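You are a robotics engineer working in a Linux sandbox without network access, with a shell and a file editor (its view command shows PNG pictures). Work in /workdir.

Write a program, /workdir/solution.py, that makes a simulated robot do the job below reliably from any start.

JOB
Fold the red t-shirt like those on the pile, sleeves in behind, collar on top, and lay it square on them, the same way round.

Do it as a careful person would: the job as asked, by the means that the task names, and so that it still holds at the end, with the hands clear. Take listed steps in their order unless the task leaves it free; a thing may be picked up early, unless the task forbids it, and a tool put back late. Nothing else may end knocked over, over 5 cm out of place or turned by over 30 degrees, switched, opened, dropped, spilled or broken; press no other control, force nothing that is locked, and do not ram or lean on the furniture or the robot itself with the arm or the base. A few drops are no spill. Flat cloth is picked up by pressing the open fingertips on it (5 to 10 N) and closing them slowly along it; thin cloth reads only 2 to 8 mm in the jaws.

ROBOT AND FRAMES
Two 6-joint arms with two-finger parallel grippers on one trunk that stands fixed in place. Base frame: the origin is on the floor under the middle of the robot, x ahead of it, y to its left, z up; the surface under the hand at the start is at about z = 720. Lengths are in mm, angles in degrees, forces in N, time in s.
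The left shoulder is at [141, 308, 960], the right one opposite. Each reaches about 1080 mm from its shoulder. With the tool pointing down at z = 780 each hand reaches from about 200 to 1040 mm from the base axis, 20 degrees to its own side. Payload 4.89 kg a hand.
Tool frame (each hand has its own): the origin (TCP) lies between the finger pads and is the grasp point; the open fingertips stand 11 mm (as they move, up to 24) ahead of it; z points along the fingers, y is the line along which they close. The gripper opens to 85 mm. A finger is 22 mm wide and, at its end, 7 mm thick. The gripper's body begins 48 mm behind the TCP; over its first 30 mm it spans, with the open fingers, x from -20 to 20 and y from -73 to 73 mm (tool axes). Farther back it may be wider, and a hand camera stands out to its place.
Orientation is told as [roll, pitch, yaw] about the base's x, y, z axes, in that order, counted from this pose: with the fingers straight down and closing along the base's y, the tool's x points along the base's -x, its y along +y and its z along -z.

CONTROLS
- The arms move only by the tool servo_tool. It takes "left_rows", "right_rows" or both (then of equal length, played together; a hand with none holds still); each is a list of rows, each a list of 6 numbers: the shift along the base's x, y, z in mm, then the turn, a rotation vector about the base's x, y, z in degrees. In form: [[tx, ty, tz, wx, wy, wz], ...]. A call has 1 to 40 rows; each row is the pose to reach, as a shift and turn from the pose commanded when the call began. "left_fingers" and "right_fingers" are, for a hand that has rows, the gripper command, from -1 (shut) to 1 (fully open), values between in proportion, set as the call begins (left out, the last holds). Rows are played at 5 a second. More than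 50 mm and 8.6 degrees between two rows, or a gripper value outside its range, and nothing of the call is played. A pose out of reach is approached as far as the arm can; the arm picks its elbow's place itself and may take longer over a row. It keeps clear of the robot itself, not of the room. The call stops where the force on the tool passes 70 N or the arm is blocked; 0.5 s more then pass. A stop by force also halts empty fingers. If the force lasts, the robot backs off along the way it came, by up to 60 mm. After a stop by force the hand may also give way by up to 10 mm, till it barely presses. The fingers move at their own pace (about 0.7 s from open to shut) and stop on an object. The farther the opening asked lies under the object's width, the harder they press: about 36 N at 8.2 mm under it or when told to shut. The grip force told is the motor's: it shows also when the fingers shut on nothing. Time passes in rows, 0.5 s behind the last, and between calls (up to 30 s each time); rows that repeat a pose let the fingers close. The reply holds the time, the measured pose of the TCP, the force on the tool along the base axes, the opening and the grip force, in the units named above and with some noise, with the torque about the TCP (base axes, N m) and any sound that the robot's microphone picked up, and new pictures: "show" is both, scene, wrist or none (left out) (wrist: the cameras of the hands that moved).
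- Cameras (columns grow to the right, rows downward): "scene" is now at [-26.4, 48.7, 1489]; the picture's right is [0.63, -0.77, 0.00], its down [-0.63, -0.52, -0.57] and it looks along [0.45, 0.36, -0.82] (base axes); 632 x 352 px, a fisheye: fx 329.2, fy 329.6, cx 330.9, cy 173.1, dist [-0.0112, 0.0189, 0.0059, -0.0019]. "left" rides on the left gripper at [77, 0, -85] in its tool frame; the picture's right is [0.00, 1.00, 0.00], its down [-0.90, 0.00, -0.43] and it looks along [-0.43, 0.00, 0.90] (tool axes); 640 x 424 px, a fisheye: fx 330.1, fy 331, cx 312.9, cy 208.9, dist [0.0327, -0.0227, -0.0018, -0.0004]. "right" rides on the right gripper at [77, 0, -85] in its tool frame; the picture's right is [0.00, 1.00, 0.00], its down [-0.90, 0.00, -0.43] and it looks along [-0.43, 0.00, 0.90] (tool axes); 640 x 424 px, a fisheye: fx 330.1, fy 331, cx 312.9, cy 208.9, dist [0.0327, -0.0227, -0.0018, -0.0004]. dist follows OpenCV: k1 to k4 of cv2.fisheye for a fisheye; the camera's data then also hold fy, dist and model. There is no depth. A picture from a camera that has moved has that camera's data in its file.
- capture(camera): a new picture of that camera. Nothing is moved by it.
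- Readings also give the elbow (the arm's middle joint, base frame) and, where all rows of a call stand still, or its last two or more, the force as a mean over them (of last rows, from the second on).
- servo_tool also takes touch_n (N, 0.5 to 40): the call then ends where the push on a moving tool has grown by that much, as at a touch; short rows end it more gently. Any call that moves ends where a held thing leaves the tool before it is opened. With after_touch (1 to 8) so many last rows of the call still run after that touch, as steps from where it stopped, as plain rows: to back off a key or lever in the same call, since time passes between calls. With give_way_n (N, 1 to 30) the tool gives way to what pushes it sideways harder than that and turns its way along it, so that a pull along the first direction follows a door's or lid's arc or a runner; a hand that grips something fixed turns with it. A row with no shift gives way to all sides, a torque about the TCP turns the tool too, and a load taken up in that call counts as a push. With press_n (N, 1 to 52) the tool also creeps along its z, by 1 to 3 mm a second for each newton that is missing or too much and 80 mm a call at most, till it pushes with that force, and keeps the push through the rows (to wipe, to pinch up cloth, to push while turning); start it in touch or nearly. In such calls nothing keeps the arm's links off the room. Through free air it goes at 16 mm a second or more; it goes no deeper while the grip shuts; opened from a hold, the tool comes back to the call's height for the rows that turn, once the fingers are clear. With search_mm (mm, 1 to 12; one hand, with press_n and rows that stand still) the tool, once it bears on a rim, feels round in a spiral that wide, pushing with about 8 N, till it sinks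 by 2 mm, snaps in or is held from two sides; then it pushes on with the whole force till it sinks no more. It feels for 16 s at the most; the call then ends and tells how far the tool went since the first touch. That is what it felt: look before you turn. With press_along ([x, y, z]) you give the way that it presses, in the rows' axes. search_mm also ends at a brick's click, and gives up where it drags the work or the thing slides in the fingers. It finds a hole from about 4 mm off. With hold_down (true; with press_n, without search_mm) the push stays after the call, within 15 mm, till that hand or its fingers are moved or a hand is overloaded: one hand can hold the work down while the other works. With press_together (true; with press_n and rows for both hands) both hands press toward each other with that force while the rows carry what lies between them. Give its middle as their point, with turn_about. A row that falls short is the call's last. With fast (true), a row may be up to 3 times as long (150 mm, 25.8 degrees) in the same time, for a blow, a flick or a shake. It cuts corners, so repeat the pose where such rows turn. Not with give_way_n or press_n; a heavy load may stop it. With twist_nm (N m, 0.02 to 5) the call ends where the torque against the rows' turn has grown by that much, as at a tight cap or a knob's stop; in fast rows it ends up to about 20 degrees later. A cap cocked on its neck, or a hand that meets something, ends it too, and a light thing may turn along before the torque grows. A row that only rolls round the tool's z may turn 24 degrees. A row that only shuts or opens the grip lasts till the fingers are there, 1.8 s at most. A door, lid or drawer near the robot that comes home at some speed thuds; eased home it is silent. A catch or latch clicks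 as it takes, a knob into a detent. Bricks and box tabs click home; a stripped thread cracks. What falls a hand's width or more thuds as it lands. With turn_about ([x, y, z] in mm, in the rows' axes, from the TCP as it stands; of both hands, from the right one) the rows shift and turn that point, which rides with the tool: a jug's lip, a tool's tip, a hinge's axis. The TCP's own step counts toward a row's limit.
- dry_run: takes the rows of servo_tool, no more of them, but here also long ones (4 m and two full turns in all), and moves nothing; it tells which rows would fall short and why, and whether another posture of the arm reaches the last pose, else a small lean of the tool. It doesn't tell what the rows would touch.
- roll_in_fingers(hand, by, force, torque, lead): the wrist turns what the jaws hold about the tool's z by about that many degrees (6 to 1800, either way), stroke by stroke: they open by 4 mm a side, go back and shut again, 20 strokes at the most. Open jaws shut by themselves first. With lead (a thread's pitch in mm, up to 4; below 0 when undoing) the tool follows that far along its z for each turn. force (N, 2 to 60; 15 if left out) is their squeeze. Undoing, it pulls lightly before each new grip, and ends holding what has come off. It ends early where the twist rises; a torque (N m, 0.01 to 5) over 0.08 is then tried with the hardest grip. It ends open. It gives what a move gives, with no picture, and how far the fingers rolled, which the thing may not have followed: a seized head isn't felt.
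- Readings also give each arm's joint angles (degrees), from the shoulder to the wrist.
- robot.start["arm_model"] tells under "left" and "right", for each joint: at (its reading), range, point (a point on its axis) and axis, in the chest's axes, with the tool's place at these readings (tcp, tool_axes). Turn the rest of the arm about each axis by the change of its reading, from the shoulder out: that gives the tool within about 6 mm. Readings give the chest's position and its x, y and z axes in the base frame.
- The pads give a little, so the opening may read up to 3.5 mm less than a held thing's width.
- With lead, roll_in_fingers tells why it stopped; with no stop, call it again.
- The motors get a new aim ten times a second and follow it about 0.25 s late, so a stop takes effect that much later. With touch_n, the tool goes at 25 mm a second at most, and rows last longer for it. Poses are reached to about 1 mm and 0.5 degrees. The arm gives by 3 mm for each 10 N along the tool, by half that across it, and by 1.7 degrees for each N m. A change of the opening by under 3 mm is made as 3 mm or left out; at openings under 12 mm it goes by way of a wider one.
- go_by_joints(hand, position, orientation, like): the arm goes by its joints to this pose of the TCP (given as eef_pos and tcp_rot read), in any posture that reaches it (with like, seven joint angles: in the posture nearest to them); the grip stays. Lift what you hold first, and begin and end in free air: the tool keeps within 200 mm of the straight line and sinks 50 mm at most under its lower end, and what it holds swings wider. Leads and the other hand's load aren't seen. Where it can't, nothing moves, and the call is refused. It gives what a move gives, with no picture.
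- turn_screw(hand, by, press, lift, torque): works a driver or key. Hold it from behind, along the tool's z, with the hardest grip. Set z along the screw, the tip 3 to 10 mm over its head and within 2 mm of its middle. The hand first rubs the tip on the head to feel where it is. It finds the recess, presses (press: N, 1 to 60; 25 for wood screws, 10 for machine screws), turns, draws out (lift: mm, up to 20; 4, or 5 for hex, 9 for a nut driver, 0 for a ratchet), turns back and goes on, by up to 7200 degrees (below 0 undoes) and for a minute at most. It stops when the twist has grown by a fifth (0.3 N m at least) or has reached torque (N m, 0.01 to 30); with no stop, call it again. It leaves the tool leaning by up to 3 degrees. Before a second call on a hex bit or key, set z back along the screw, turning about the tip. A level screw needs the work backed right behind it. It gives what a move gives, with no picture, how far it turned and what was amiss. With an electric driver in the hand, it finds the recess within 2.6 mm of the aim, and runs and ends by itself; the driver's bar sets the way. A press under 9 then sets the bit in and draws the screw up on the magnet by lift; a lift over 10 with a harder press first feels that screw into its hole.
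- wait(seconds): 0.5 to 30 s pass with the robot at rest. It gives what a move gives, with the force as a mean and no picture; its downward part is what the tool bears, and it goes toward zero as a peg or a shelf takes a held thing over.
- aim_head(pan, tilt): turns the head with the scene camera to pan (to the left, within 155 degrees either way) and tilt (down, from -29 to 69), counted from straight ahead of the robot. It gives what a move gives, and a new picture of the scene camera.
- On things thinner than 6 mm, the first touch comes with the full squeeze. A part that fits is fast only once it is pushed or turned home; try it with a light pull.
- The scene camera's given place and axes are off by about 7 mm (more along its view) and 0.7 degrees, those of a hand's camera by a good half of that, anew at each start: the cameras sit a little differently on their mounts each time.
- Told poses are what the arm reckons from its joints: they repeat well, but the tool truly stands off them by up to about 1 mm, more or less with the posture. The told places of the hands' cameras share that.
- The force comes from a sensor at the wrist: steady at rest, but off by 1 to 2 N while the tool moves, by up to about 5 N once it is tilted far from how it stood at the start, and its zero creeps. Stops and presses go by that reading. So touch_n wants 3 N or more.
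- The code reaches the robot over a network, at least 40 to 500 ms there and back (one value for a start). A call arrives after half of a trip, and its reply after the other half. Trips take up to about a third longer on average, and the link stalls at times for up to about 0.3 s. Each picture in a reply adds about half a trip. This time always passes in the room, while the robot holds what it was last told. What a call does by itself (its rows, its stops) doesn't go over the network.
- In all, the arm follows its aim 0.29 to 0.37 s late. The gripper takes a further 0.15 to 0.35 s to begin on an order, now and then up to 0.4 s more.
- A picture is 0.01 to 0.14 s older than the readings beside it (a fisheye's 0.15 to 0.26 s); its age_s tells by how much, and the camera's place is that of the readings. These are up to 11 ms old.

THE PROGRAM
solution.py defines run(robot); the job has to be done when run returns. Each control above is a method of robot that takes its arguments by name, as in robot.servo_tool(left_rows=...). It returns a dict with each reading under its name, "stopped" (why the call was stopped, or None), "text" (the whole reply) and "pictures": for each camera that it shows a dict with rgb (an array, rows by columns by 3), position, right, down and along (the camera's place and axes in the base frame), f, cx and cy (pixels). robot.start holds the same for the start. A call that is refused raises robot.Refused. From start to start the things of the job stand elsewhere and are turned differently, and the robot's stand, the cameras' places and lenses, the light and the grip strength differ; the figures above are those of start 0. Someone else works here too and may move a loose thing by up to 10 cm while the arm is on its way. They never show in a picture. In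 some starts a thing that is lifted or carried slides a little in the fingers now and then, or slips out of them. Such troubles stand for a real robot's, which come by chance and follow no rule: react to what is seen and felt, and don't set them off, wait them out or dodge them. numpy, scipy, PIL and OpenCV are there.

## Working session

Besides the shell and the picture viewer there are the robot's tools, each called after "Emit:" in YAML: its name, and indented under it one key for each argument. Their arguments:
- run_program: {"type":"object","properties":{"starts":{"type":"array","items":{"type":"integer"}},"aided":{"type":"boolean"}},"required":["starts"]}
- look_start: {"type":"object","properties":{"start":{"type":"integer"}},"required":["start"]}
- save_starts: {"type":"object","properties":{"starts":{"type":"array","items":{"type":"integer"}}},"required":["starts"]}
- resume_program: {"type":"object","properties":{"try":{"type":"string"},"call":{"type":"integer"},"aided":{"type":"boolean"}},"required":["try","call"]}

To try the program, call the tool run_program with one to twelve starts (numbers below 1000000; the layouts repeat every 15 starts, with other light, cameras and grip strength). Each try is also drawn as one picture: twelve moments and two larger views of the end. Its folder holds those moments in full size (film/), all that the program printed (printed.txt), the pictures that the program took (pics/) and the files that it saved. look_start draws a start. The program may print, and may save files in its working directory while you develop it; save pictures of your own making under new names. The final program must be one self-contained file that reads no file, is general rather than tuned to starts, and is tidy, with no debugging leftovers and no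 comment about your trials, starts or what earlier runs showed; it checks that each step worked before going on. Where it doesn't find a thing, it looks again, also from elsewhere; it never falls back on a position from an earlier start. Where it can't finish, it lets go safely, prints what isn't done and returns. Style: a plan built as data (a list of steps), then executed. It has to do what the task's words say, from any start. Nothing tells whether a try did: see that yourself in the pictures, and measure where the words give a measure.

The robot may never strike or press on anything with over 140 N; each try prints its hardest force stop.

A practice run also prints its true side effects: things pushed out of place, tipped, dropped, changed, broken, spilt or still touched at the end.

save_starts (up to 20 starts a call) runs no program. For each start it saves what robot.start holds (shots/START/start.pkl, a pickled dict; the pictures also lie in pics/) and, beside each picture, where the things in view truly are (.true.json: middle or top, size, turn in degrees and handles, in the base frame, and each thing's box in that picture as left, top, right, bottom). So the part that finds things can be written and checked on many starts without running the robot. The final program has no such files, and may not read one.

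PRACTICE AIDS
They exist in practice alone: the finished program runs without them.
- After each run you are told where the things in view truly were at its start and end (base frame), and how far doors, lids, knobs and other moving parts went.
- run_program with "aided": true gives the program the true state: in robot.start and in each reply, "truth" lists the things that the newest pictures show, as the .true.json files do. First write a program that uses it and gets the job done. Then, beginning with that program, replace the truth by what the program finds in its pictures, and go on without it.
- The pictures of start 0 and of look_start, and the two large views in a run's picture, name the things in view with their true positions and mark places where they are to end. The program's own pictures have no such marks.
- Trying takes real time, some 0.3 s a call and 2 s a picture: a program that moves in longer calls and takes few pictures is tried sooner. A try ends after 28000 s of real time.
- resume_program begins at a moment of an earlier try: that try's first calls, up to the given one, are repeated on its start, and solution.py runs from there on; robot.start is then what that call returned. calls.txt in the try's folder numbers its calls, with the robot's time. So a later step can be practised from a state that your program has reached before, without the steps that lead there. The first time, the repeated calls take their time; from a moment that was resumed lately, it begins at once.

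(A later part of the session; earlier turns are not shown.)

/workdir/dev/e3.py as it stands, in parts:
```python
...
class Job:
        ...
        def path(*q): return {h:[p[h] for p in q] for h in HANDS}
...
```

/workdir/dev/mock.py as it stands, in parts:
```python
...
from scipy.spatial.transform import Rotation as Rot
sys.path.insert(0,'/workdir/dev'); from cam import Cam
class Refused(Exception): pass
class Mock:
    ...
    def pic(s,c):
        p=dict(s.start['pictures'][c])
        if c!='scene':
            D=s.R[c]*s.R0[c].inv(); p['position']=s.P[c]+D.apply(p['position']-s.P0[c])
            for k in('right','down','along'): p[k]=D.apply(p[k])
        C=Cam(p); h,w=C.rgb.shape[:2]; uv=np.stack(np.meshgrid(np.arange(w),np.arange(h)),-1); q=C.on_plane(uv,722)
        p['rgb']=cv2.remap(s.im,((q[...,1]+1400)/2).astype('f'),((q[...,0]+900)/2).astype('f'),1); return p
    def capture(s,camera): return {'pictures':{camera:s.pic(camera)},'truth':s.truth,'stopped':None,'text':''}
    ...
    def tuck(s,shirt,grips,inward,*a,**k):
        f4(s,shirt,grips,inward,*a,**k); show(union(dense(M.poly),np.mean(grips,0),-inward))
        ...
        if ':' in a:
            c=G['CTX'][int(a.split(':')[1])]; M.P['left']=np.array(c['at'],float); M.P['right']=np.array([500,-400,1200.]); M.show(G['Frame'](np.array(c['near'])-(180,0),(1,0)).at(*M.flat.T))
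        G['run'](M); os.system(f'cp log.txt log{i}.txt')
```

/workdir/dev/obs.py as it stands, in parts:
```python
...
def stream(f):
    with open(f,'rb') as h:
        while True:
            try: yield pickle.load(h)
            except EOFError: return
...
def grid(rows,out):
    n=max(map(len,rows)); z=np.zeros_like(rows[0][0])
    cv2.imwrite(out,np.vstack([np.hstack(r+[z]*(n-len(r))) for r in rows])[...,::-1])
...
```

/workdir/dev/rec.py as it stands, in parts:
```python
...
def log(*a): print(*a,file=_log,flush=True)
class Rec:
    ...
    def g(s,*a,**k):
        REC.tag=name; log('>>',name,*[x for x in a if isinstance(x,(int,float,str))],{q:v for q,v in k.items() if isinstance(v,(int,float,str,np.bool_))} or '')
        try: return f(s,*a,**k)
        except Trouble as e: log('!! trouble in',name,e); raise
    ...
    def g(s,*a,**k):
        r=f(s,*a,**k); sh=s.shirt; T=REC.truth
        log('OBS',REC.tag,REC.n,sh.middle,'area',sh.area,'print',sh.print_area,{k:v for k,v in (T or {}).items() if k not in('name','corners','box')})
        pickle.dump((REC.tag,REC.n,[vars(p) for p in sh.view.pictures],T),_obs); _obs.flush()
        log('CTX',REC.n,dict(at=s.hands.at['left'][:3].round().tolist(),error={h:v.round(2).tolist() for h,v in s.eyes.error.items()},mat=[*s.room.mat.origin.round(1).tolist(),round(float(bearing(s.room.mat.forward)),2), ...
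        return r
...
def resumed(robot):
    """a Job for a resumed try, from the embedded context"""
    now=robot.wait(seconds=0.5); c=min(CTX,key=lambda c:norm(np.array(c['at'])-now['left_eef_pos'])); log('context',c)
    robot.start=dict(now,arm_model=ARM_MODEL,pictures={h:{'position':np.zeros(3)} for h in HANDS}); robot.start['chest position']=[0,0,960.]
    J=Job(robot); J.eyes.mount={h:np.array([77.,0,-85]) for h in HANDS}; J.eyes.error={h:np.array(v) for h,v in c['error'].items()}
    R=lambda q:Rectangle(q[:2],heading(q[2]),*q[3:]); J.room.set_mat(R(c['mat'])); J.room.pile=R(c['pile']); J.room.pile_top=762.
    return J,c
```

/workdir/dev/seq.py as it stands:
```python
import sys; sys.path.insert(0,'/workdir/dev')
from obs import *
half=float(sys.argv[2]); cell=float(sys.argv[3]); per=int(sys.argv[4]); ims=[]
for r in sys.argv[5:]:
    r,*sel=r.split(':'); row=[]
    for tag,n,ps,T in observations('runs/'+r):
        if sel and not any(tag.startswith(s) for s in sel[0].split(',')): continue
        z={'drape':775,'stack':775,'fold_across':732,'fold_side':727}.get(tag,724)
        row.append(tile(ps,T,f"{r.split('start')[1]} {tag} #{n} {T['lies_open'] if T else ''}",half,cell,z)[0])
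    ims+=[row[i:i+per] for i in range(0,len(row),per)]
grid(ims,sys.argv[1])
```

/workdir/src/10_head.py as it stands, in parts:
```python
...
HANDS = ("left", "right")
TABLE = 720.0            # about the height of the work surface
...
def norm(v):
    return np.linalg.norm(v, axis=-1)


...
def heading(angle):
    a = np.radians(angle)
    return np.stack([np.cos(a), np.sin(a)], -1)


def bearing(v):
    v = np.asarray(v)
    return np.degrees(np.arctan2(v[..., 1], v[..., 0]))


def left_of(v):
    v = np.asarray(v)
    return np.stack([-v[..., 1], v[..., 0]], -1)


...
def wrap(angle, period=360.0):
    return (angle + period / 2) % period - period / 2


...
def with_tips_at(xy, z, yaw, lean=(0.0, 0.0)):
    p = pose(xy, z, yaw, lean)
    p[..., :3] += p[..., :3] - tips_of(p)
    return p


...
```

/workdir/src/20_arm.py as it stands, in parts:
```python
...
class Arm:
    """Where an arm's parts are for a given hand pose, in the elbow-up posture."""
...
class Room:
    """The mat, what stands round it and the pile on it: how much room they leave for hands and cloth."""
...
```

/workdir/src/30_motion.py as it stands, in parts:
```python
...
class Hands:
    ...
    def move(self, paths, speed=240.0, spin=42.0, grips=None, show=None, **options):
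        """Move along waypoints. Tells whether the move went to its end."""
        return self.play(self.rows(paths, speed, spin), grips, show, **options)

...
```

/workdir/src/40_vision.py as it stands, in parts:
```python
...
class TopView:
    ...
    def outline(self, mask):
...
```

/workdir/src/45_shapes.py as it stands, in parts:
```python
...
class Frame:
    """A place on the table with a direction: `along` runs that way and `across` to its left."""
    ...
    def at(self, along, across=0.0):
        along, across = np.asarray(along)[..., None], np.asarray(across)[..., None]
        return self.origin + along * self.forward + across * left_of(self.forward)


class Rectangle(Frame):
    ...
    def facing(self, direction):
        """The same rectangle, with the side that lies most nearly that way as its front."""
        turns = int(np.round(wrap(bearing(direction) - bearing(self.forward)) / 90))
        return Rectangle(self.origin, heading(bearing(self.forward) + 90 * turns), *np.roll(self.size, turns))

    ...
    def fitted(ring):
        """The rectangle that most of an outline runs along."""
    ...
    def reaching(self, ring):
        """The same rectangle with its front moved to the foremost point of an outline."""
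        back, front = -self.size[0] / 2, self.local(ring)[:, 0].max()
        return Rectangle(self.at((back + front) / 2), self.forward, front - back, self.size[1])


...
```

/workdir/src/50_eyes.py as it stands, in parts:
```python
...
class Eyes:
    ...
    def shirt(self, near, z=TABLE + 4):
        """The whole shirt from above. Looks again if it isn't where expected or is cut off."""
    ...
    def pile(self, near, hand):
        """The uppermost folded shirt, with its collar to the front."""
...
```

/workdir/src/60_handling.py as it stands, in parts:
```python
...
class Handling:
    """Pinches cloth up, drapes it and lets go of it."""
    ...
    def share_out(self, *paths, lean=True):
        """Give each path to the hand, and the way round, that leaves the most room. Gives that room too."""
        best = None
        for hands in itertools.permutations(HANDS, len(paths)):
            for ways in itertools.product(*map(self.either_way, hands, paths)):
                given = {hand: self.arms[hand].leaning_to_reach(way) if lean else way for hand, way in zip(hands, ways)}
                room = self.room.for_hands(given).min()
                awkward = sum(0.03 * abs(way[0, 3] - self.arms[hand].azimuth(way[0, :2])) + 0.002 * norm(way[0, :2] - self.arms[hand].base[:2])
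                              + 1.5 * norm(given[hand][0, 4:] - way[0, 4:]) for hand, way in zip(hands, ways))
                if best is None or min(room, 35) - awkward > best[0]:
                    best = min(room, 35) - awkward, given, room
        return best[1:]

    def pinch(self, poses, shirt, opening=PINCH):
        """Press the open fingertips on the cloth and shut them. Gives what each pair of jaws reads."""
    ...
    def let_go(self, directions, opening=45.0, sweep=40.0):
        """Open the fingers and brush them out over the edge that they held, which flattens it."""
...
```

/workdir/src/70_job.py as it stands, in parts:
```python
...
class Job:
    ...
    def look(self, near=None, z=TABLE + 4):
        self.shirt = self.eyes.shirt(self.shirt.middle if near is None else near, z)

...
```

View /workdir/view/a.png

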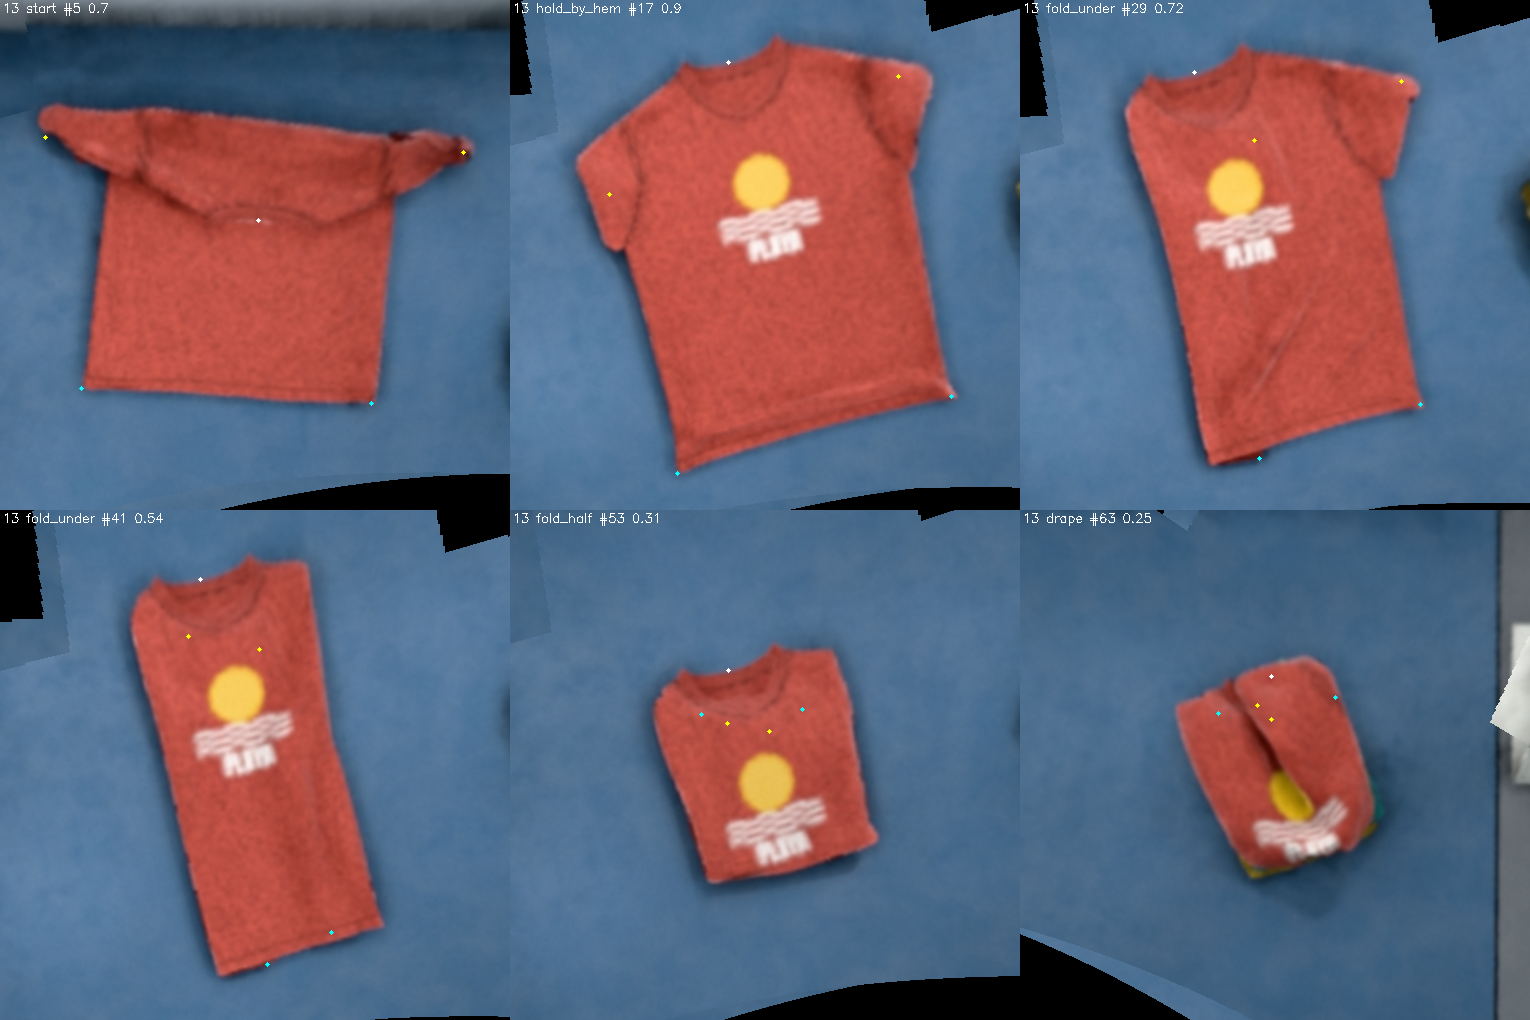

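```bash
cd /workdir && python3 - <<'E'
import sys; sys.path.insert(0,'/workdir/dev')
from obs import *
got={n:res for n,tag,res in stream('runs/009_start13/shots.pkl')}
ims=[]
for n,c in [(23,'left'),(23,'right'),(35,'scene'),(47,'left'),(47,'right'),(47,'scene'),(48,'scene'),(58,'scene'),(59,'scene')]:
    im=np.zeros((424,640,3),'u1'); a=got[n]['pictures'][c]['rgb']
    if c=='scene': a=cv2.resize(a[40:352,110:580],(640,424))
    im[:a.shape[0],:a.shape[1]]=a; cv2.putText(im,f'{n} {c}',(3,16),0,.6,(255,255,0),2); ims.append(im)
grid([ims[i:i+3] for i in range(0,9,3)],'view/a.png')
E
```

```text
(no output)
```

View /workdir/view/a.png

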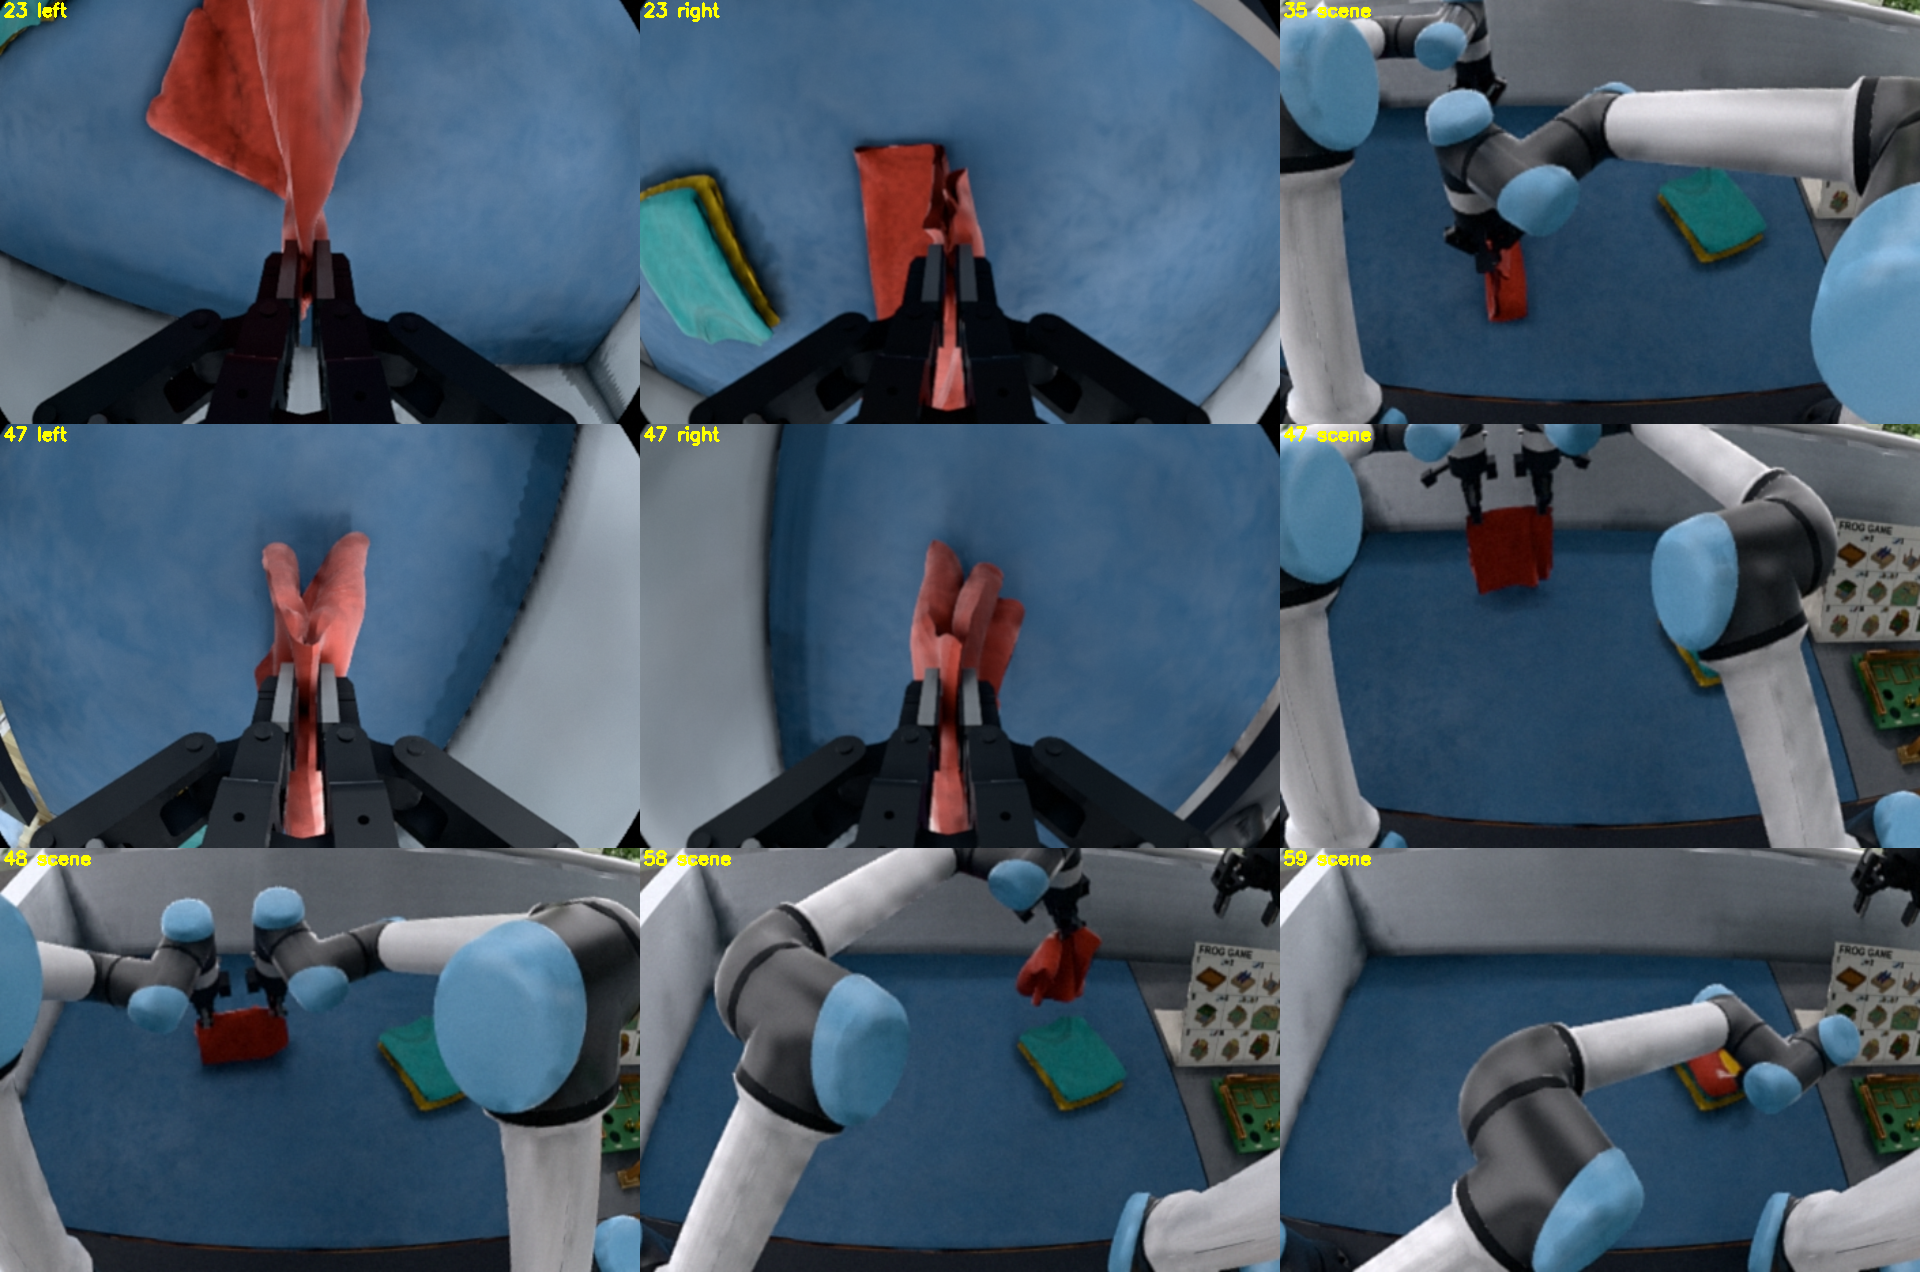

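View /workdir/runs/009_start13/film.png

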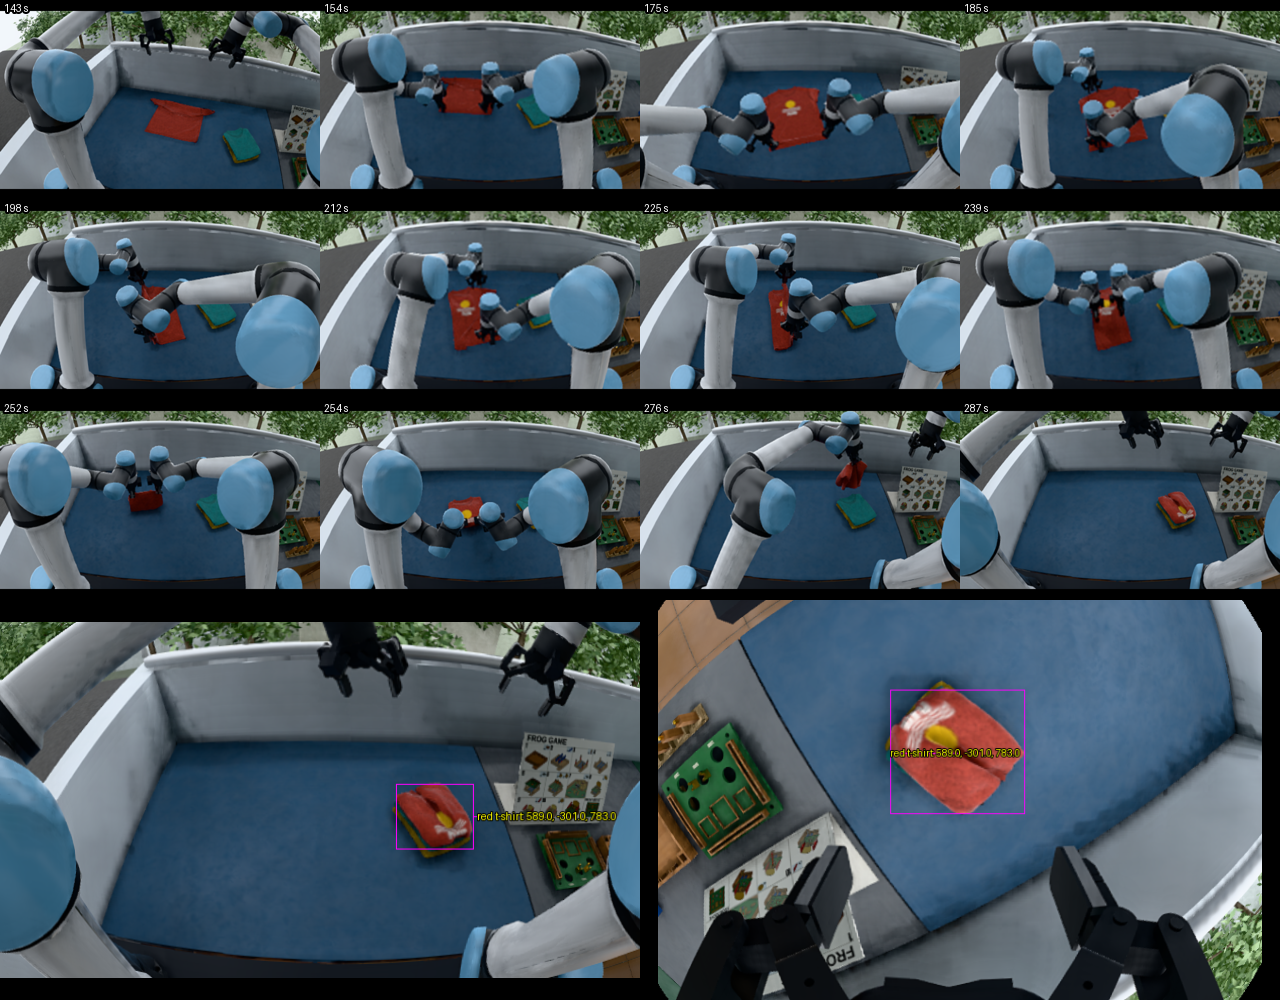

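```bash
cd /workdir && cat > dev/p2.py <<'E'
import glob,json,pickle
exec(''.join(open(f).read() for f in sorted(glob.glob('/workdir/src/[1-6]*.py'))))
S=pickle.load(open('shots/0/start.pkl','rb')); arms={h:Arm(S['arm_model'][h],np.array([0,0,960.])) for h in HANDS}
print(vars(arms['left']))
H=Handling.__new__(Handling); H.arms=arms; H.room=Room(arms)
for i in range(15):
    th={}
    for c in ('scene','left','right'):
        for t in json.load(open(f'shots/{i}/pics/000_{c}.true.json'))['things']: th[t['name']]=t
    t=[v for k,v in th.items() if 'teal' in k]; r=[v for k,v in th.items() if 'red' in k][0]
    if not t: print(i,'no pile seen',r['centre']); continue
    t=t[0]; g=Frame(t['centre'][:2],heading(t['yaw']+90)); out=[]
    paths=[with_tips_at(g.at(np.array([130,0,-110]),a),np.array([990,880,785.]),bearing(g.forward)+90) for a in (66,-66)]
    given,clear=H.share_out(*paths)
    print(i,r['centre'][:2],t['centre'],t['yaw']+90,'dist',[round(norm(g.origin-arms[h].base[:2])) for h in HANDS],'clear',round(clear),{h:norm(p[:,4:]).round().tolist() for h,p in given.items()})
E
python3 dev/p2.py; tail -5 runs/009_start13/calls.txt | cut -c1-200; grep -n 'capture' runs/009_start13/calls.txt | tail -12 | cut -c1-100
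```

```text
{'base': array([ 60., 420., 960.]), 'side': np.float64(1.0), 'offset': np.float64(134.00354), 'upper': np.float64(424.97906201816056), 'fore': np.float64(392.0020387456536), 'wrist': np.float64(99.9892494221254), 'tool': np.float64(242.08931979508478)}
0 [660.0, 274.0] [822.0, -91.0, 751.0] 5.0 dist [917, 830] clear 12 {'left': [32.0, 0.0, 0.0], 'right': [20.0, 0.0, 0.0]}
1 [614.0, 126.0] [580.0, -341.0, 751.0] -6.0 dist [922, 526] clear 12 {'left': [28.0, 0.0, 0.0], 'right': [0.0, 0.0, 0.0]}
2 [587.0, -317.0] [384.0, -684.0, 751.0] -55.0 dist [1151, 418] clear -164 {'left': [64.0, 64.0, 32.0], 'right': [0.0, 0.0, 0.0]}
3 [680.0, 63.0] [609.0, -300.0, 751.0] -2.0 dist [905, 562] clear 12 {'left': [24.0, 0.0, 0.0], 'right': [0.0, 0.0, 0.0]}
4 [610.0, 98.0] [598.0, -295.0, 751.0] 12.0 dist [895, 552] clear 6 {'left': [12.0, 0.0, 0.0], 'right': [0.0, 0.0, 0.0]}
5 [763.0, 280.0] [826.0, -187.0, 751.0] 13.0 dist [977, 801] clear 12 {'left': [40.0, 12.0, 0.0], 'right': [20.0, 0.0, 0.0]}
6 [659.0, 150.0] [719.0, -170.0, 751.0] -15.0 dist [885, 705] clear 12 {'left': [28.0, 0.0, 0.0], 'right': [0.0, 0.0, 0.0]}
7 [665.0, 156.0] [587.0, -323.0, 751.0] -25.0 dist [911, 536] clear 12 {'left': [32.0, 4.0, 0.0], 'right': [0.0, 0.0, 0.0]}
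8 no pile seen [440.0, -408.0, 746.0]
9 [622.0, 74.0] [692.0, -231.0, 751.0] 10.0 dist [907, 660] clear 12 {'left': [20.0, 0.0, 0.0], 'right': [0.0, 0.0, 0.0]}
10 [735.0, 131.0] [767.0, -275.0, 751.0] 21.0 dist [991, 722] clear -2 {'left': [32.0, 12.0, 0.0], 'right': [4.0, 0.0, 0.0]}
11 [566.0, -467.0] [173.0, -756.0, 751.0] -21.0 dist [1181, 354] clear -96 {'left': [64.0, 64.0, 64.0], 'right': [0.0, 0.0, 0.0]}
12 [749.0, 181.0] [799.0, -127.0, 751.0] 35.0 dist [919, 795] clear -6 {'left': [16.0, 0.0, 0.0], 'right': [20.0, 0.0, 0.0]}
13 [600.0, 145.0] [605.0, -297.0, 751.0] 24.0 dist [901, 559] clear -17 {'left': [8.0, 0.0, 0.0], 'right': [0.0, 0.0, 0.0]}
14 [609.0, 49.0] [718.0, -277.0, 751.0] 33.0 dist [959, 673] clear -25 {'left': [20.0, 4.0, 0.0], 'right': [0.0, 0.0, 0.0]}
133 279.7 s servo_tool
134 283.7 s servo_tool
135 286.7 s servo_tool
136 286.8 s capture
137 287.0 s capture
78:78 147.9 s capture
79:79 148.1 s capture
90:90 177.1 s capture
91:91 177.3 s capture
102:102 205.7 s capture
103:103 205.9 s capture
114:114 232.1 s capture
115:115 232.3 s capture
126:126 260.9 s capture
127:127 261.2 s capture
136:136 286.8 s capture
137:137 287.0 s capture
```

```bash
cd /workdir && cat > dev/x3.py <<'E'
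VAR=dict(kind='two',half_open=56,half_len=226,tilt=28,inset=22,opening=60,over=70,low=-30,end=20,rest=22,show=None)
def transfer(J,frame,offsets,opening,hang,flip,lift_forward):
    """frame: origin at the grip line, forward toward the collar"""
    H,goal,top=J.handling,J.room.pile,762; half=114; paths=[]
    for across in offsets:
        yaw=bearing(frame.forward)+90; turn=wrap(bearing(goal.forward)-bearing(frame.forward)+180*flip)
        way=[with_tips_at(frame.at(lift_forward*s,across),TABLE+(hang+20)*s,yaw) for s in (0,.33,.66,1)]
        start,stop=frame.at(lift_forward),goal.at(half+VAR['over'])
        for s in np.linspace(0,1,6)[1:]:
            f=Frame(start+(stop-start)*s,heading(bearing(frame.forward)+turn*s)); way.append(with_tips_at(f.at(0,across),top+hang+15,yaw+turn*s))
        across*=-1 if flip else 1
        way+=[with_tips_at(goal.at(half+VAR['over'],across),top+hang+VAR['low'],yaw+turn)]
        for s in np.linspace(0,1,7):
            way.append(with_tips_at(goal.at(half-10+(VAR['end']-2*half+10)*s,across),top+hang+VAR['low']+(VAR['rest']-hang-VAR['low'])*s,yaw+turn,VAR['tilt']*s*goal.forward))
        paths.append(np.array(way))
    given,clear=H.share_out(*paths); log('room',clear,{h:norm(p[:,4:]).round() for h,p in given.items()})
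    H.pinch({h:p[0] for h,p in given.items()},J.shirt,opening)
    for a,b in ((1,4),(4,10),(10,12),(12,14),(14,17)):
        assert J.hands.move({h:p[a:b] for h,p in given.items()},160 if a<10 else 120,spin=35,show='both')
    H.let_go({h:-goal.forward for h in given},opening=34,sweep=45)
def run(robot):
    robot=Rec(robot); J,c=resumed(robot); VAR.update(c['var']); k=VAR['kind']
    J.look(np.array(c['near']),z=727); ring=J.shirt.outline.ring
    strip=Rectangle.fitted(ring).facing(J.room.pile.forward).reaching(ring); log('strip',strip.size)
    line=Frame(strip.at(strip.size[0]/2-VAR['half_len']),strip.forward); w=strip.size[1]/2-26; hang=VAR['half_len']-VAR['half_open']/2+3
    if k=='two': transfer(J,line,(w,-w),VAR['half_open'],hang,False,190)
    elif k=='one': transfer(J,line,(0.,),VAR['half_open'],hang,False,120)
    else:
        s=-1 if k=='flip' else 1
        J.handling.tuck(J.shirt,line.at(0,np.array([w,-w])),s*strip.forward,225,190 if s>0 else 100,70 if s>0 else 160,22,VAR['half_open'])
        J.look(strip.at(40*s),z=736); ring=J.shirt.outline.ring; P=Rectangle.fitted(ring).facing(s*strip.forward).reaching(ring); log('packet',P.size)
        if k=='side':
            goal=J.room.pile; out=-left_of(P.forward); grip=P.at(0,-P.size[1]/2+VAR['inset']); end=goal.at(0,-94+VAR['end']); yaw=bearing(P.forward); yaw2=yaw+wrap(bearing(goal.forward)-yaw)
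            way=np.array([with_tips_at(grip,TABLE,yaw),with_tips_at(grip-10*out,TABLE+60,yaw),with_tips_at(goal.at(0,94+90),762+60,yaw2),with_tips_at(goal.at(0,40),762+60,yaw2),with_tips_at(end,762+22,yaw2,20*left_of(goal.forward))])
            given,clear=J.handling.share_out(way); J.handling.pinch({h:p[0] for h,p in given.items()},J.shirt,VAR['opening'])
            for a in (1,2,3,4): J.hands.move({h:p[a:a+1] for h,p in given.items()},100,show='both')
            J.handling.let_go({h:-left_of(goal.forward) for h in given},opening=34,sweep=45)
        else:
            VAR['end']+=VAR['inset']-22
            transfer(J,Frame(P.at(VAR['inset']-P.size[0]/2),P.forward),(0.,),VAR['opening'],P.size[0]-VAR['inset']-VAR['opening']/2+8,k=='flip',150)
    J.look(J.room.pile.origin,z=780); robot.capture(camera='scene')
    print('done',robot.t)
E
for k in two one flip plain side; do python3 dev/build.py dev/x3.py "009_start13:41:kind='$k'" && sed -i 's/(180,0),(1,0)).at(\*M.flat.T)/(180,0),(1,0)).at(*np.clip(M.flat,[-9,-94],[999,94]).T)/' dev/mock.py && python3 dev/mock.py 13:0 && grep '^room\|^tuck' /tmp/mock/log13.txt; done; python3 dev/build.py dev/x3.py "009_start13:41:kind='one',half_open=70"
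```

```text
start 13:0
   tight -9 19.5 {'left': (46, [577.0, -236.0, 882.0, -66.0, 13.0, 6.0]), 'right': (132, [631.0, -358.0, 882.0, 114.0, 13.0, 6.0])}
   tight -29 21.1 {'left': (82, [482.0, -279.0, 805.0, -66.0, 26.0, 11.0]), 'right': (97, [536.0, -401.0, 805.0, 114.0, 26.0, 11.0])}
   tight -40 23.1 {'left': (87, [441.0, -297.0, 895.0, -66.0, 26.0, 11.0]), 'right': (63, [495.0, -419.0, 895.0, 114.0, 26.0, 11.0])}
   tight -42 25.700000000000003 {'left': (87, [441.0, -297.0, 895.0, -66.0, 26.0, 11.0]), 'right': (78, [516.0, -367.0, 1220.0, -26.0, -0.0, 13.0])}
done 33.3
room -30.797269350783495 {'left': array([ 0.,  0.,  0.,  0.,  0.,  0.,  0.,  4., 12.,  8.,  4.,  5.,  9., 14., 19., 23., 28.]), 'right': array([ 0.,  0.,  0.,  0.,  0.,  0.,  0.,  0.,  0.,  0.,  0.,  5.,  9., 14., 19., 23., 28.])}
start 13:0
done 27.7
room 14.781531941226831 {'left': array([ 0.,  0.,  0.,  0.,  0.,  0.,  4., 12., 24., 20., 16., 14., 14., 15., 19., 23., 28.])}
start 13:0
done 49.1
tuck 0.0 13.6228434469312
room 12.442648509314154 {'left': array([ 0.,  0.,  0.,  0.,  0.,  0.,  0.,  4., 24., 20., 12., 10., 11., 15., 19., 23., 28.])}
start 13:0
done 48.7
tuck 28.0 13.6228434469312
room 12.46606865592969 {'left': array([ 0.,  0.,  0.,  0.,  0.,  0.,  4., 12., 24., 20., 12., 10., 11., 15., 19., 23., 28.])}
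start 13:0
   tight -29 40.1 {'left': (-29, [647.0, -400.0, 896.0, 24.0, 15.0, -14.0]), 'right': (204, [489.0, -450.0, 1220.0, -4.0, 0.0, 0.0])}
   tight -29 42.7 {'left': (-29, [500.0, -59.0, 1220.0, -26.0, 0.0, -19.0]), 'right': (167, [516.0, -367.0, 1220.0, -26.0, -0.0, 13.0])}
done 47.3
tuck 28.0 13.6228434469312
```

```bash
cd /workdir && python3 - <<'E'
p='src/60_handling.py'; s=open(p).read()
s=s.replace("+ 1.5 * norm(given[hand][0, 4:] - way[0, 4:]) for hand, way","+ 1.5 * norm(given[hand][:, 4:] - way[:, 4:]).max() for hand, way")
open(p,'w').write(s)
E
for k in flip plain side one; do python3 dev/build.py dev/x3.py "009_start13:41:kind='$k'" && python3 dev/mock.py 13:0 && grep '^room\|^tuck' /tmp/mock/log13.txt; done; python3 dev/build.py dev/x3.py "009_start13:41:kind='one',half_open=70"
```

```text
start 13:0
done 49.9
tuck 0.0 13.6228434469312
room 10.48707331427022 {'right': array([ 0.,  0.,  0.,  0.,  0.,  0.,  0.,  0.,  0.,  0.,  0.,  5.,  9., 14., 19., 23., 28.])}
start 13:0
done 49.5
tuck 28.0 13.6228434469312
room 10.48707331427022 {'right': array([ 0.,  0.,  0.,  4.,  0.,  0.,  0.,  0.,  0.,  0.,  0.,  5.,  9., 14., 19., 23., 28.])}
start 13:0
   tight -29 40.1 {'left': (-29, [647.0, -400.0, 896.0, 24.0, 15.0, -14.0]), 'right': (204, [489.0, -450.0, 1220.0, -4.0, 0.0, 0.0])}
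   tight -29 42.7 {'left': (-29, [500.0, -59.0, 1220.0, -26.0, 0.0, -19.0]), 'right': (167, [516.0, -367.0, 1220.0, -26.0, -0.0, 13.0])}
done 47.3
tuck 28.0 13.6228434469312
start 13:0
done 28.5
room 10.48707331427022 {'right': array([ 0.,  0.,  0.,  0.,  0.,  0.,  0.,  0.,  0.,  0.,  0.,  5.,  9., 14., 19., 23., 28.])}
```

Emit:
resume_program:
  try: "009_start13"
  call: 115
  aided: true

```text
start 13: the program ran to its end; ended at 266 s after 18 calls; force stops 0; side effects: none; picture: runs/010_start13/film.png
truly, at the start (base frame, mm): red t-shirt middle [600.0, 145.0, 746.0], its own corners (two of the hem, then the upper outer ends) [[619.0, 140.0, 721.0], [578.0, 193.0, 721.0], [551.0, 226.0, 725.0], [675.0, 80.0, 721.0]], the middle of its top edge [585.0, 259.0, 721.0], 24% lying open; folded teal t-shirt middle [605.0, -297.0, 751.0], turned -66.0 degrees; folded yellow t-shirt middle [602.0, -296.0, 730.0], turned -68.0 degrees
truly, at the end (base frame, mm): red t-shirt middle [616.0, -286.0, 783.0], its own corners (two of the hem, then the upper outer ends) [[702.0, -208.0, 759.0], [711.0, -308.0, 771.0], [704.0, -247.0, 774.0], [699.0, -231.0, 770.0]], the middle of its top edge [706.0, -281.0, 776.0], 23% lying open
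done 265.4
```

```bash
cd /workdir; python3 dev/build.py dev/x3.py "009_start13:41:kind='flip'"
```

```text
(no output)
```

Emit:
resume_program:
  try: "009_start13"
  call: 115
  aided: true

```text
start 13: the program ran to its end; ended at 296 s after 33 calls; force stops 0; side effects: none; picture: runs/011_start13/film.png
truly, at the start (base frame, mm): red t-shirt middle [600.0, 145.0, 746.0], its own corners (two of the hem, then the upper outer ends) [[619.0, 140.0, 721.0], [578.0, 193.0, 721.0], [551.0, 226.0, 725.0], [675.0, 80.0, 721.0]], the middle of its top edge [585.0, 259.0, 721.0], 24% lying open; folded teal t-shirt middle [605.0, -297.0, 751.0], turned -66.0 degrees; folded yellow t-shirt middle [602.0, -296.0, 730.0], turned -68.0 degrees
truly, at the end (base frame, mm): red t-shirt middle [583.0, -308.0, 777.0], its own corners (two of the hem, then the upper outer ends) [[656.0, -239.0, 772.0], [695.0, -313.0, 775.0], [658.0, -282.0, 791.0], [630.0, -285.0, 782.0]], the middle of its top edge [673.0, -281.0, 801.0], 27% lying open
done 295.5
```

```bash
cd /workdir; python3 dev/build.py dev/x3.py "009_start13:41:kind='side'"
```

```text
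(no output)
```

Emit:
resume_program:
  try: "009_start13"
  call: 115
  aided: true

```text
start 13: the program ran to its end; ended at 289 s after 29 calls; force stops 0; side effects: none; picture: runs/012_start13/film.png
truly, at the start (base frame, mm): red t-shirt middle [600.0, 145.0, 746.0], its own corners (two of the hem, then the upper outer ends) [[619.0, 140.0, 721.0], [578.0, 193.0, 721.0], [551.0, 226.0, 725.0], [675.0, 80.0, 721.0]], the middle of its top edge [585.0, 259.0, 721.0], 24% lying open; folded teal t-shirt middle [605.0, -297.0, 751.0], turned -66.0 degrees; folded yellow t-shirt middle [602.0, -296.0, 730.0], turned -68.0 degrees
truly, at the end (base frame, mm): red t-shirt middle [611.0, -306.0, 774.0], its own corners (two of the hem, then the upper outer ends) [[686.0, -219.0, 767.0], [698.0, -349.0, 769.0], [676.0, -291.0, 768.0], [635.0, -311.0, 766.0]], the middle of its top edge [719.0, -273.0, 763.0], 30% lying open
done 288.2
```

```bash
cd /workdir; ls runs | tail -4; python3 dev/seq.py view/a.png 200 0.9 3 010_start13 011_start13 012_start13; grep -h 'OBS\|^packet\|=-1.0' runs/01[012]_start13/log.txt | cut -c1-280
```

```text
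009_start13
010_start13
011_start13
012_start13
OBS start 4 [572. 103.] area 80916.0 print 6512.0 {'centre': [589.0, 114.0, 727.0], 'top_z': 742.0, 'own_corners': [[353.0, 91.0, 722.0], [388.0, 21.0, 721.0], [714.0, 178.0, 726.0], [699.0, 100.0, 721.0]], 'lies_open': 0.54, 'neck': [777.0, 165.0, 722.0]}
#8 [97] t=247.0 n=1 right=-1.0  |r 569 106 746.2 r -1 -0 103 F -0 -1 15 w6.5
OBS start 17 [ 617. -275.] area 30320.0 print 2784.0 {'centre': [616.0, -286.0, 783.0], 'top_z': 814.0, 'own_corners': [[702.0, -208.0, 759.0], [711.0, -308.0, 771.0], [704.0, -247.0, 774.0], [699.0, -231.0, 770.0]], 'lies_open': 0.23, 'neck': [706.0, -281.0, 776.0]}
OBS start 4 [571. 103.] area 80912.0 print 6520.0 {'centre': [589.0, 114.0, 727.0], 'top_z': 742.0, 'own_corners': [[353.0, 91.0, 722.0], [388.0, 21.0, 721.0], [714.0, 178.0, 726.0], [699.0, 100.0, 721.0]], 'lies_open': 0.54, 'neck': [777.0, 165.0, 722.0]}
#9 [132] t=249.0 n=1 left=-1.0 right=-1.0  |l 552 172 748.3 r 0 -0 -76 F -0 0 9 w7.9 |r 583 40 748.0 r -0 -0 103 F 1 0 9 w6.5
OBS start 19 [655.3 114.7] area 43476.0 print 0.0 {'centre': [657.0, 128.0, 731.0], 'top_z': 751.0, 'own_corners': [[547.0, 147.0, 722.0], [576.0, 44.0, 724.0], [585.0, 103.0, 728.0], [600.0, 118.0, 733.0]], 'lies_open': 0.3, 'neck': [560.0, 118.0, 725.0]}
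packet [211.6 211.7]
#23 [341] t=275.8 n=1 right=-1.0  |r 733 148 748.4 r -0 -0 104 F -1 0 9 w6.5
OBS start 32 [ 582. -310.] area 37428.0 print 4500.0 {'centre': [583.0, -308.0, 777.0], 'top_z': 807.0, 'own_corners': [[656.0, -239.0, 772.0], [695.0, -313.0, 775.0], [658.0, -282.0, 791.0], [630.0, -285.0, 782.0]], 'lies_open': 0.27, 'neck': [673.0, -281.0, 801.0]}
OBS start 4 [571. 103.] area 80912.0 print 6520.0 {'centre': [589.0, 114.0, 727.0], 'top_z': 742.0, 'own_corners': [[353.0, 91.0, 722.0], [388.0, 21.0, 721.0], [714.0, 178.0, 726.0], [699.0, 100.0, 721.0]], 'lies_open': 0.54, 'neck': [777.0, 165.0, 722.0]}
#9 [81] t=249.0 n=1 left=-1.0 right=-1.0  |l 552 172 748.3 r 0 -0 -76 F -0 0 9 w7.9 |r 583 40 748.0 r -0 -0 103 F 1 0 9 w6.5
OBS start 16 [576.1 112.3] area 44872.0 print 6360.0 {'centre': [568.0, 109.0, 733.0], 'top_z': 753.0, 'own_corners': [[649.0, 182.0, 724.0], [653.0, 62.0, 725.0], [638.0, 132.0, 726.0], [598.0, 97.0, 725.0]], 'lies_open': 0.31, 'neck': [677.0, 152.0, 722.0]}
packet [230.8 204.3]
#20 [213] t=273.0 n=1 left=-1.0  |l 600 30 750.6 r 0 0 14 F -3 1 11 w6.7
OBS start 28 [ 621. -296.] area 39752.0 print 3280.0 {'centre': [611.0, -306.0, 774.0], 'top_z': 825.0, 'own_corners': [[686.0, -219.0, 767.0], [698.0, -349.0, 769.0], [676.0, -291.0, 768.0], [635.0, -311.0, 766.0]], 'lies_open': 0.3, 'neck': [719.0, -273.0, 763.0]}
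```

View /workdir/view/a.png

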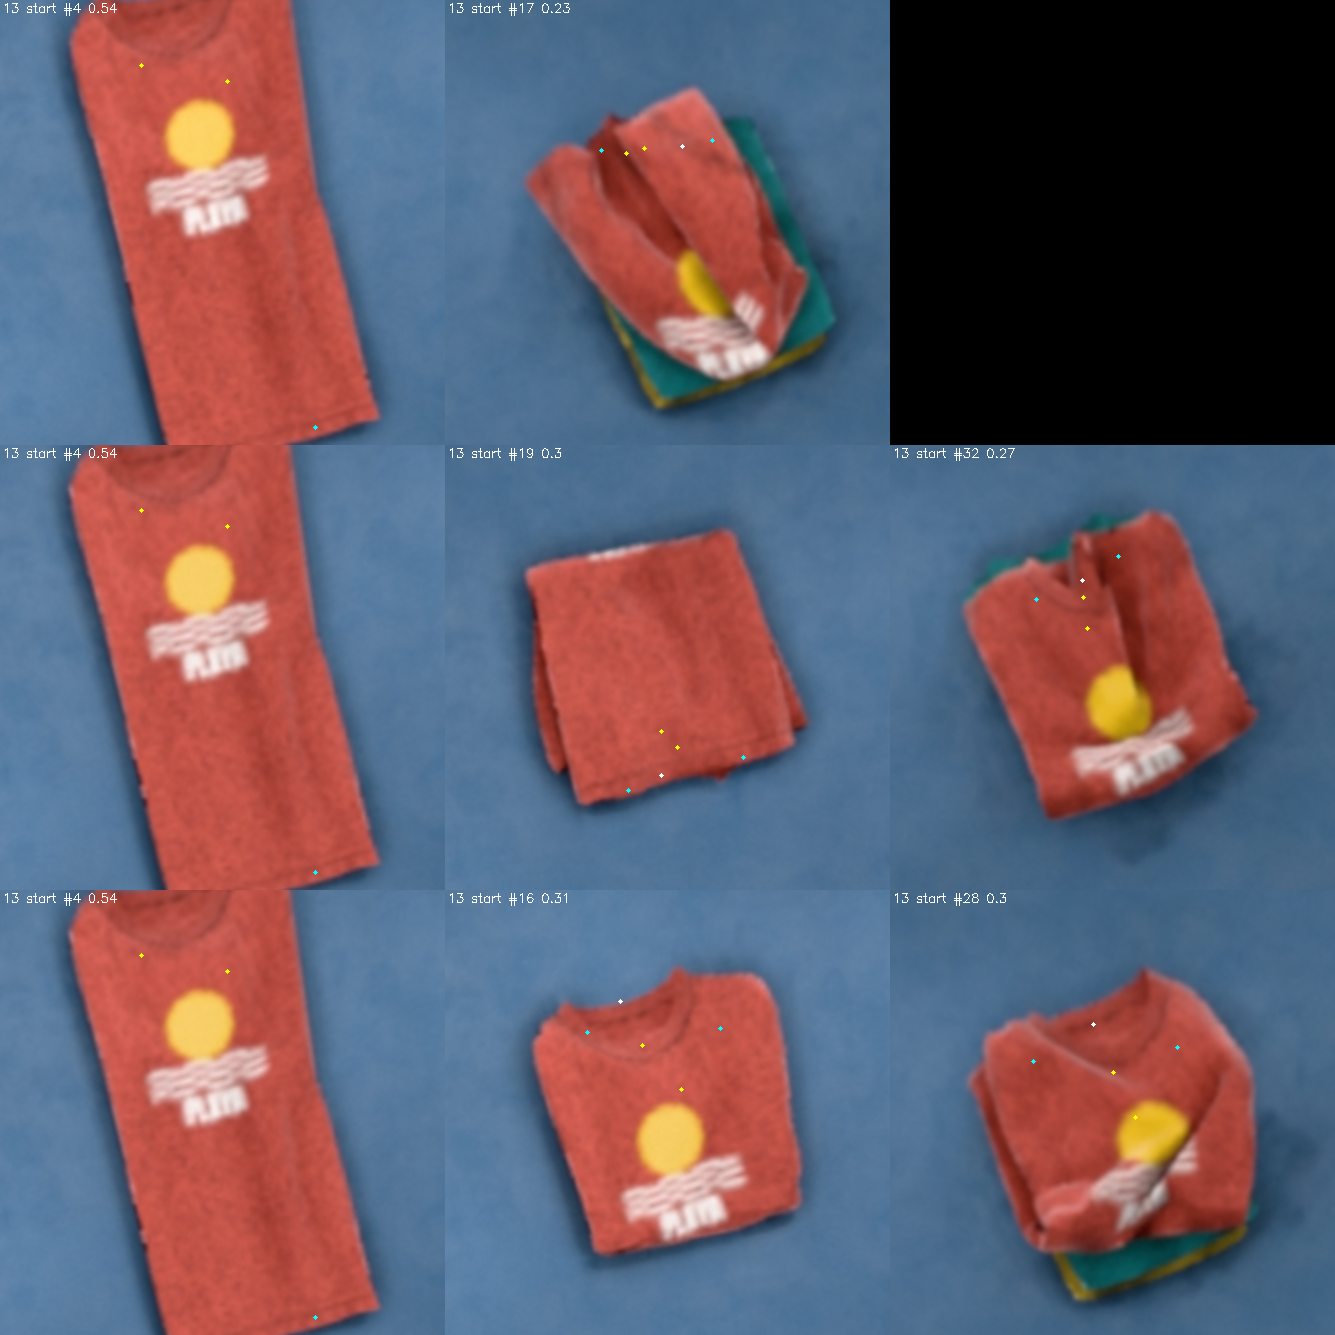

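```bash
cd /workdir && cat > dev/pp.py <<'E'
"""pp.py out run n:cam,... : pictures, scene cropped"""
import sys; sys.path.insert(0,'/workdir/dev')
from obs import *
got={n:res for n,tag,res in stream('runs/'+sys.argv[2]+'/shots.pkl')}; ims=[]
crop=[int(x) for x in (sys.argv[4] if len(sys.argv)>4 else '110,40,470').split(',')]
for a in sys.argv[3].split(','):
    n,c=int(a[:-1]),dict(l='left',r='right',s='scene')[a[-1]]; a=got[n]['pictures'][c]['rgb']
    if c=='scene': a=cv2.resize(a[crop[1]:crop[1]+crop[2]*2//3,crop[0]:crop[0]+crop[2]],(640,424),interpolation=cv2.INTER_CUBIC)
    a=cv2.resize(a,(512,340)); cv2.putText(a,f'{n} {c}',(3,16),0,.6,(255,255,0),2); ims.append(a)
grid([ims[i:i+3] for i in range(0,len(ims),3)],sys.argv[1])
E
grep 'show=both' runs/011_start13/log.txt | cut -c1-120; python3 dev/pp.py view/a.png 011_start13 24r,25r,26r,27r,28r,25s,26s,27s,33s 300,40,240
```

```text
#10 [175] t=251.5 n=9 show=both  |l 453 148 969.1 r 0 -0 -76 F -0 -1 -1 w7.2 |r 485 16 968.1 r 0 0 103 F 1 -0 -0 w6.0
#11 [213] t=254.0 n=7 show=both  |l 580 179 867.4 r 0 -0 -76 F 0 -0 -1 w7.2 |r 612 46 867.0 r 0 0 103 F 0 -0 -0 w6.0
#24 [368] t=278.2 n=8 show=both  |r 588 110 930.1 r -0 -0 104 F 0 -0 -1 w6.0
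#25 [400] t=281.9 n=14 show=both  |r 774 -222 923.2 r -0 -0 114 F 0 -1 0 w6.0
#26 [422] t=283.7 n=5 show=both  |r 668 -269 903.9 r -5 -0 114 F 1 -0 -0 w6.0
#27 [442] t=285.4 n=4 show=both  |r 605 -297 864.9 r -14 0 114 F 1 -0 -0 w6.0
#28 [475] t=288.1 n=6 show=both  |r 509 -339 804.4 r -28 0 114 F 1 -0 -0 w5.3
```

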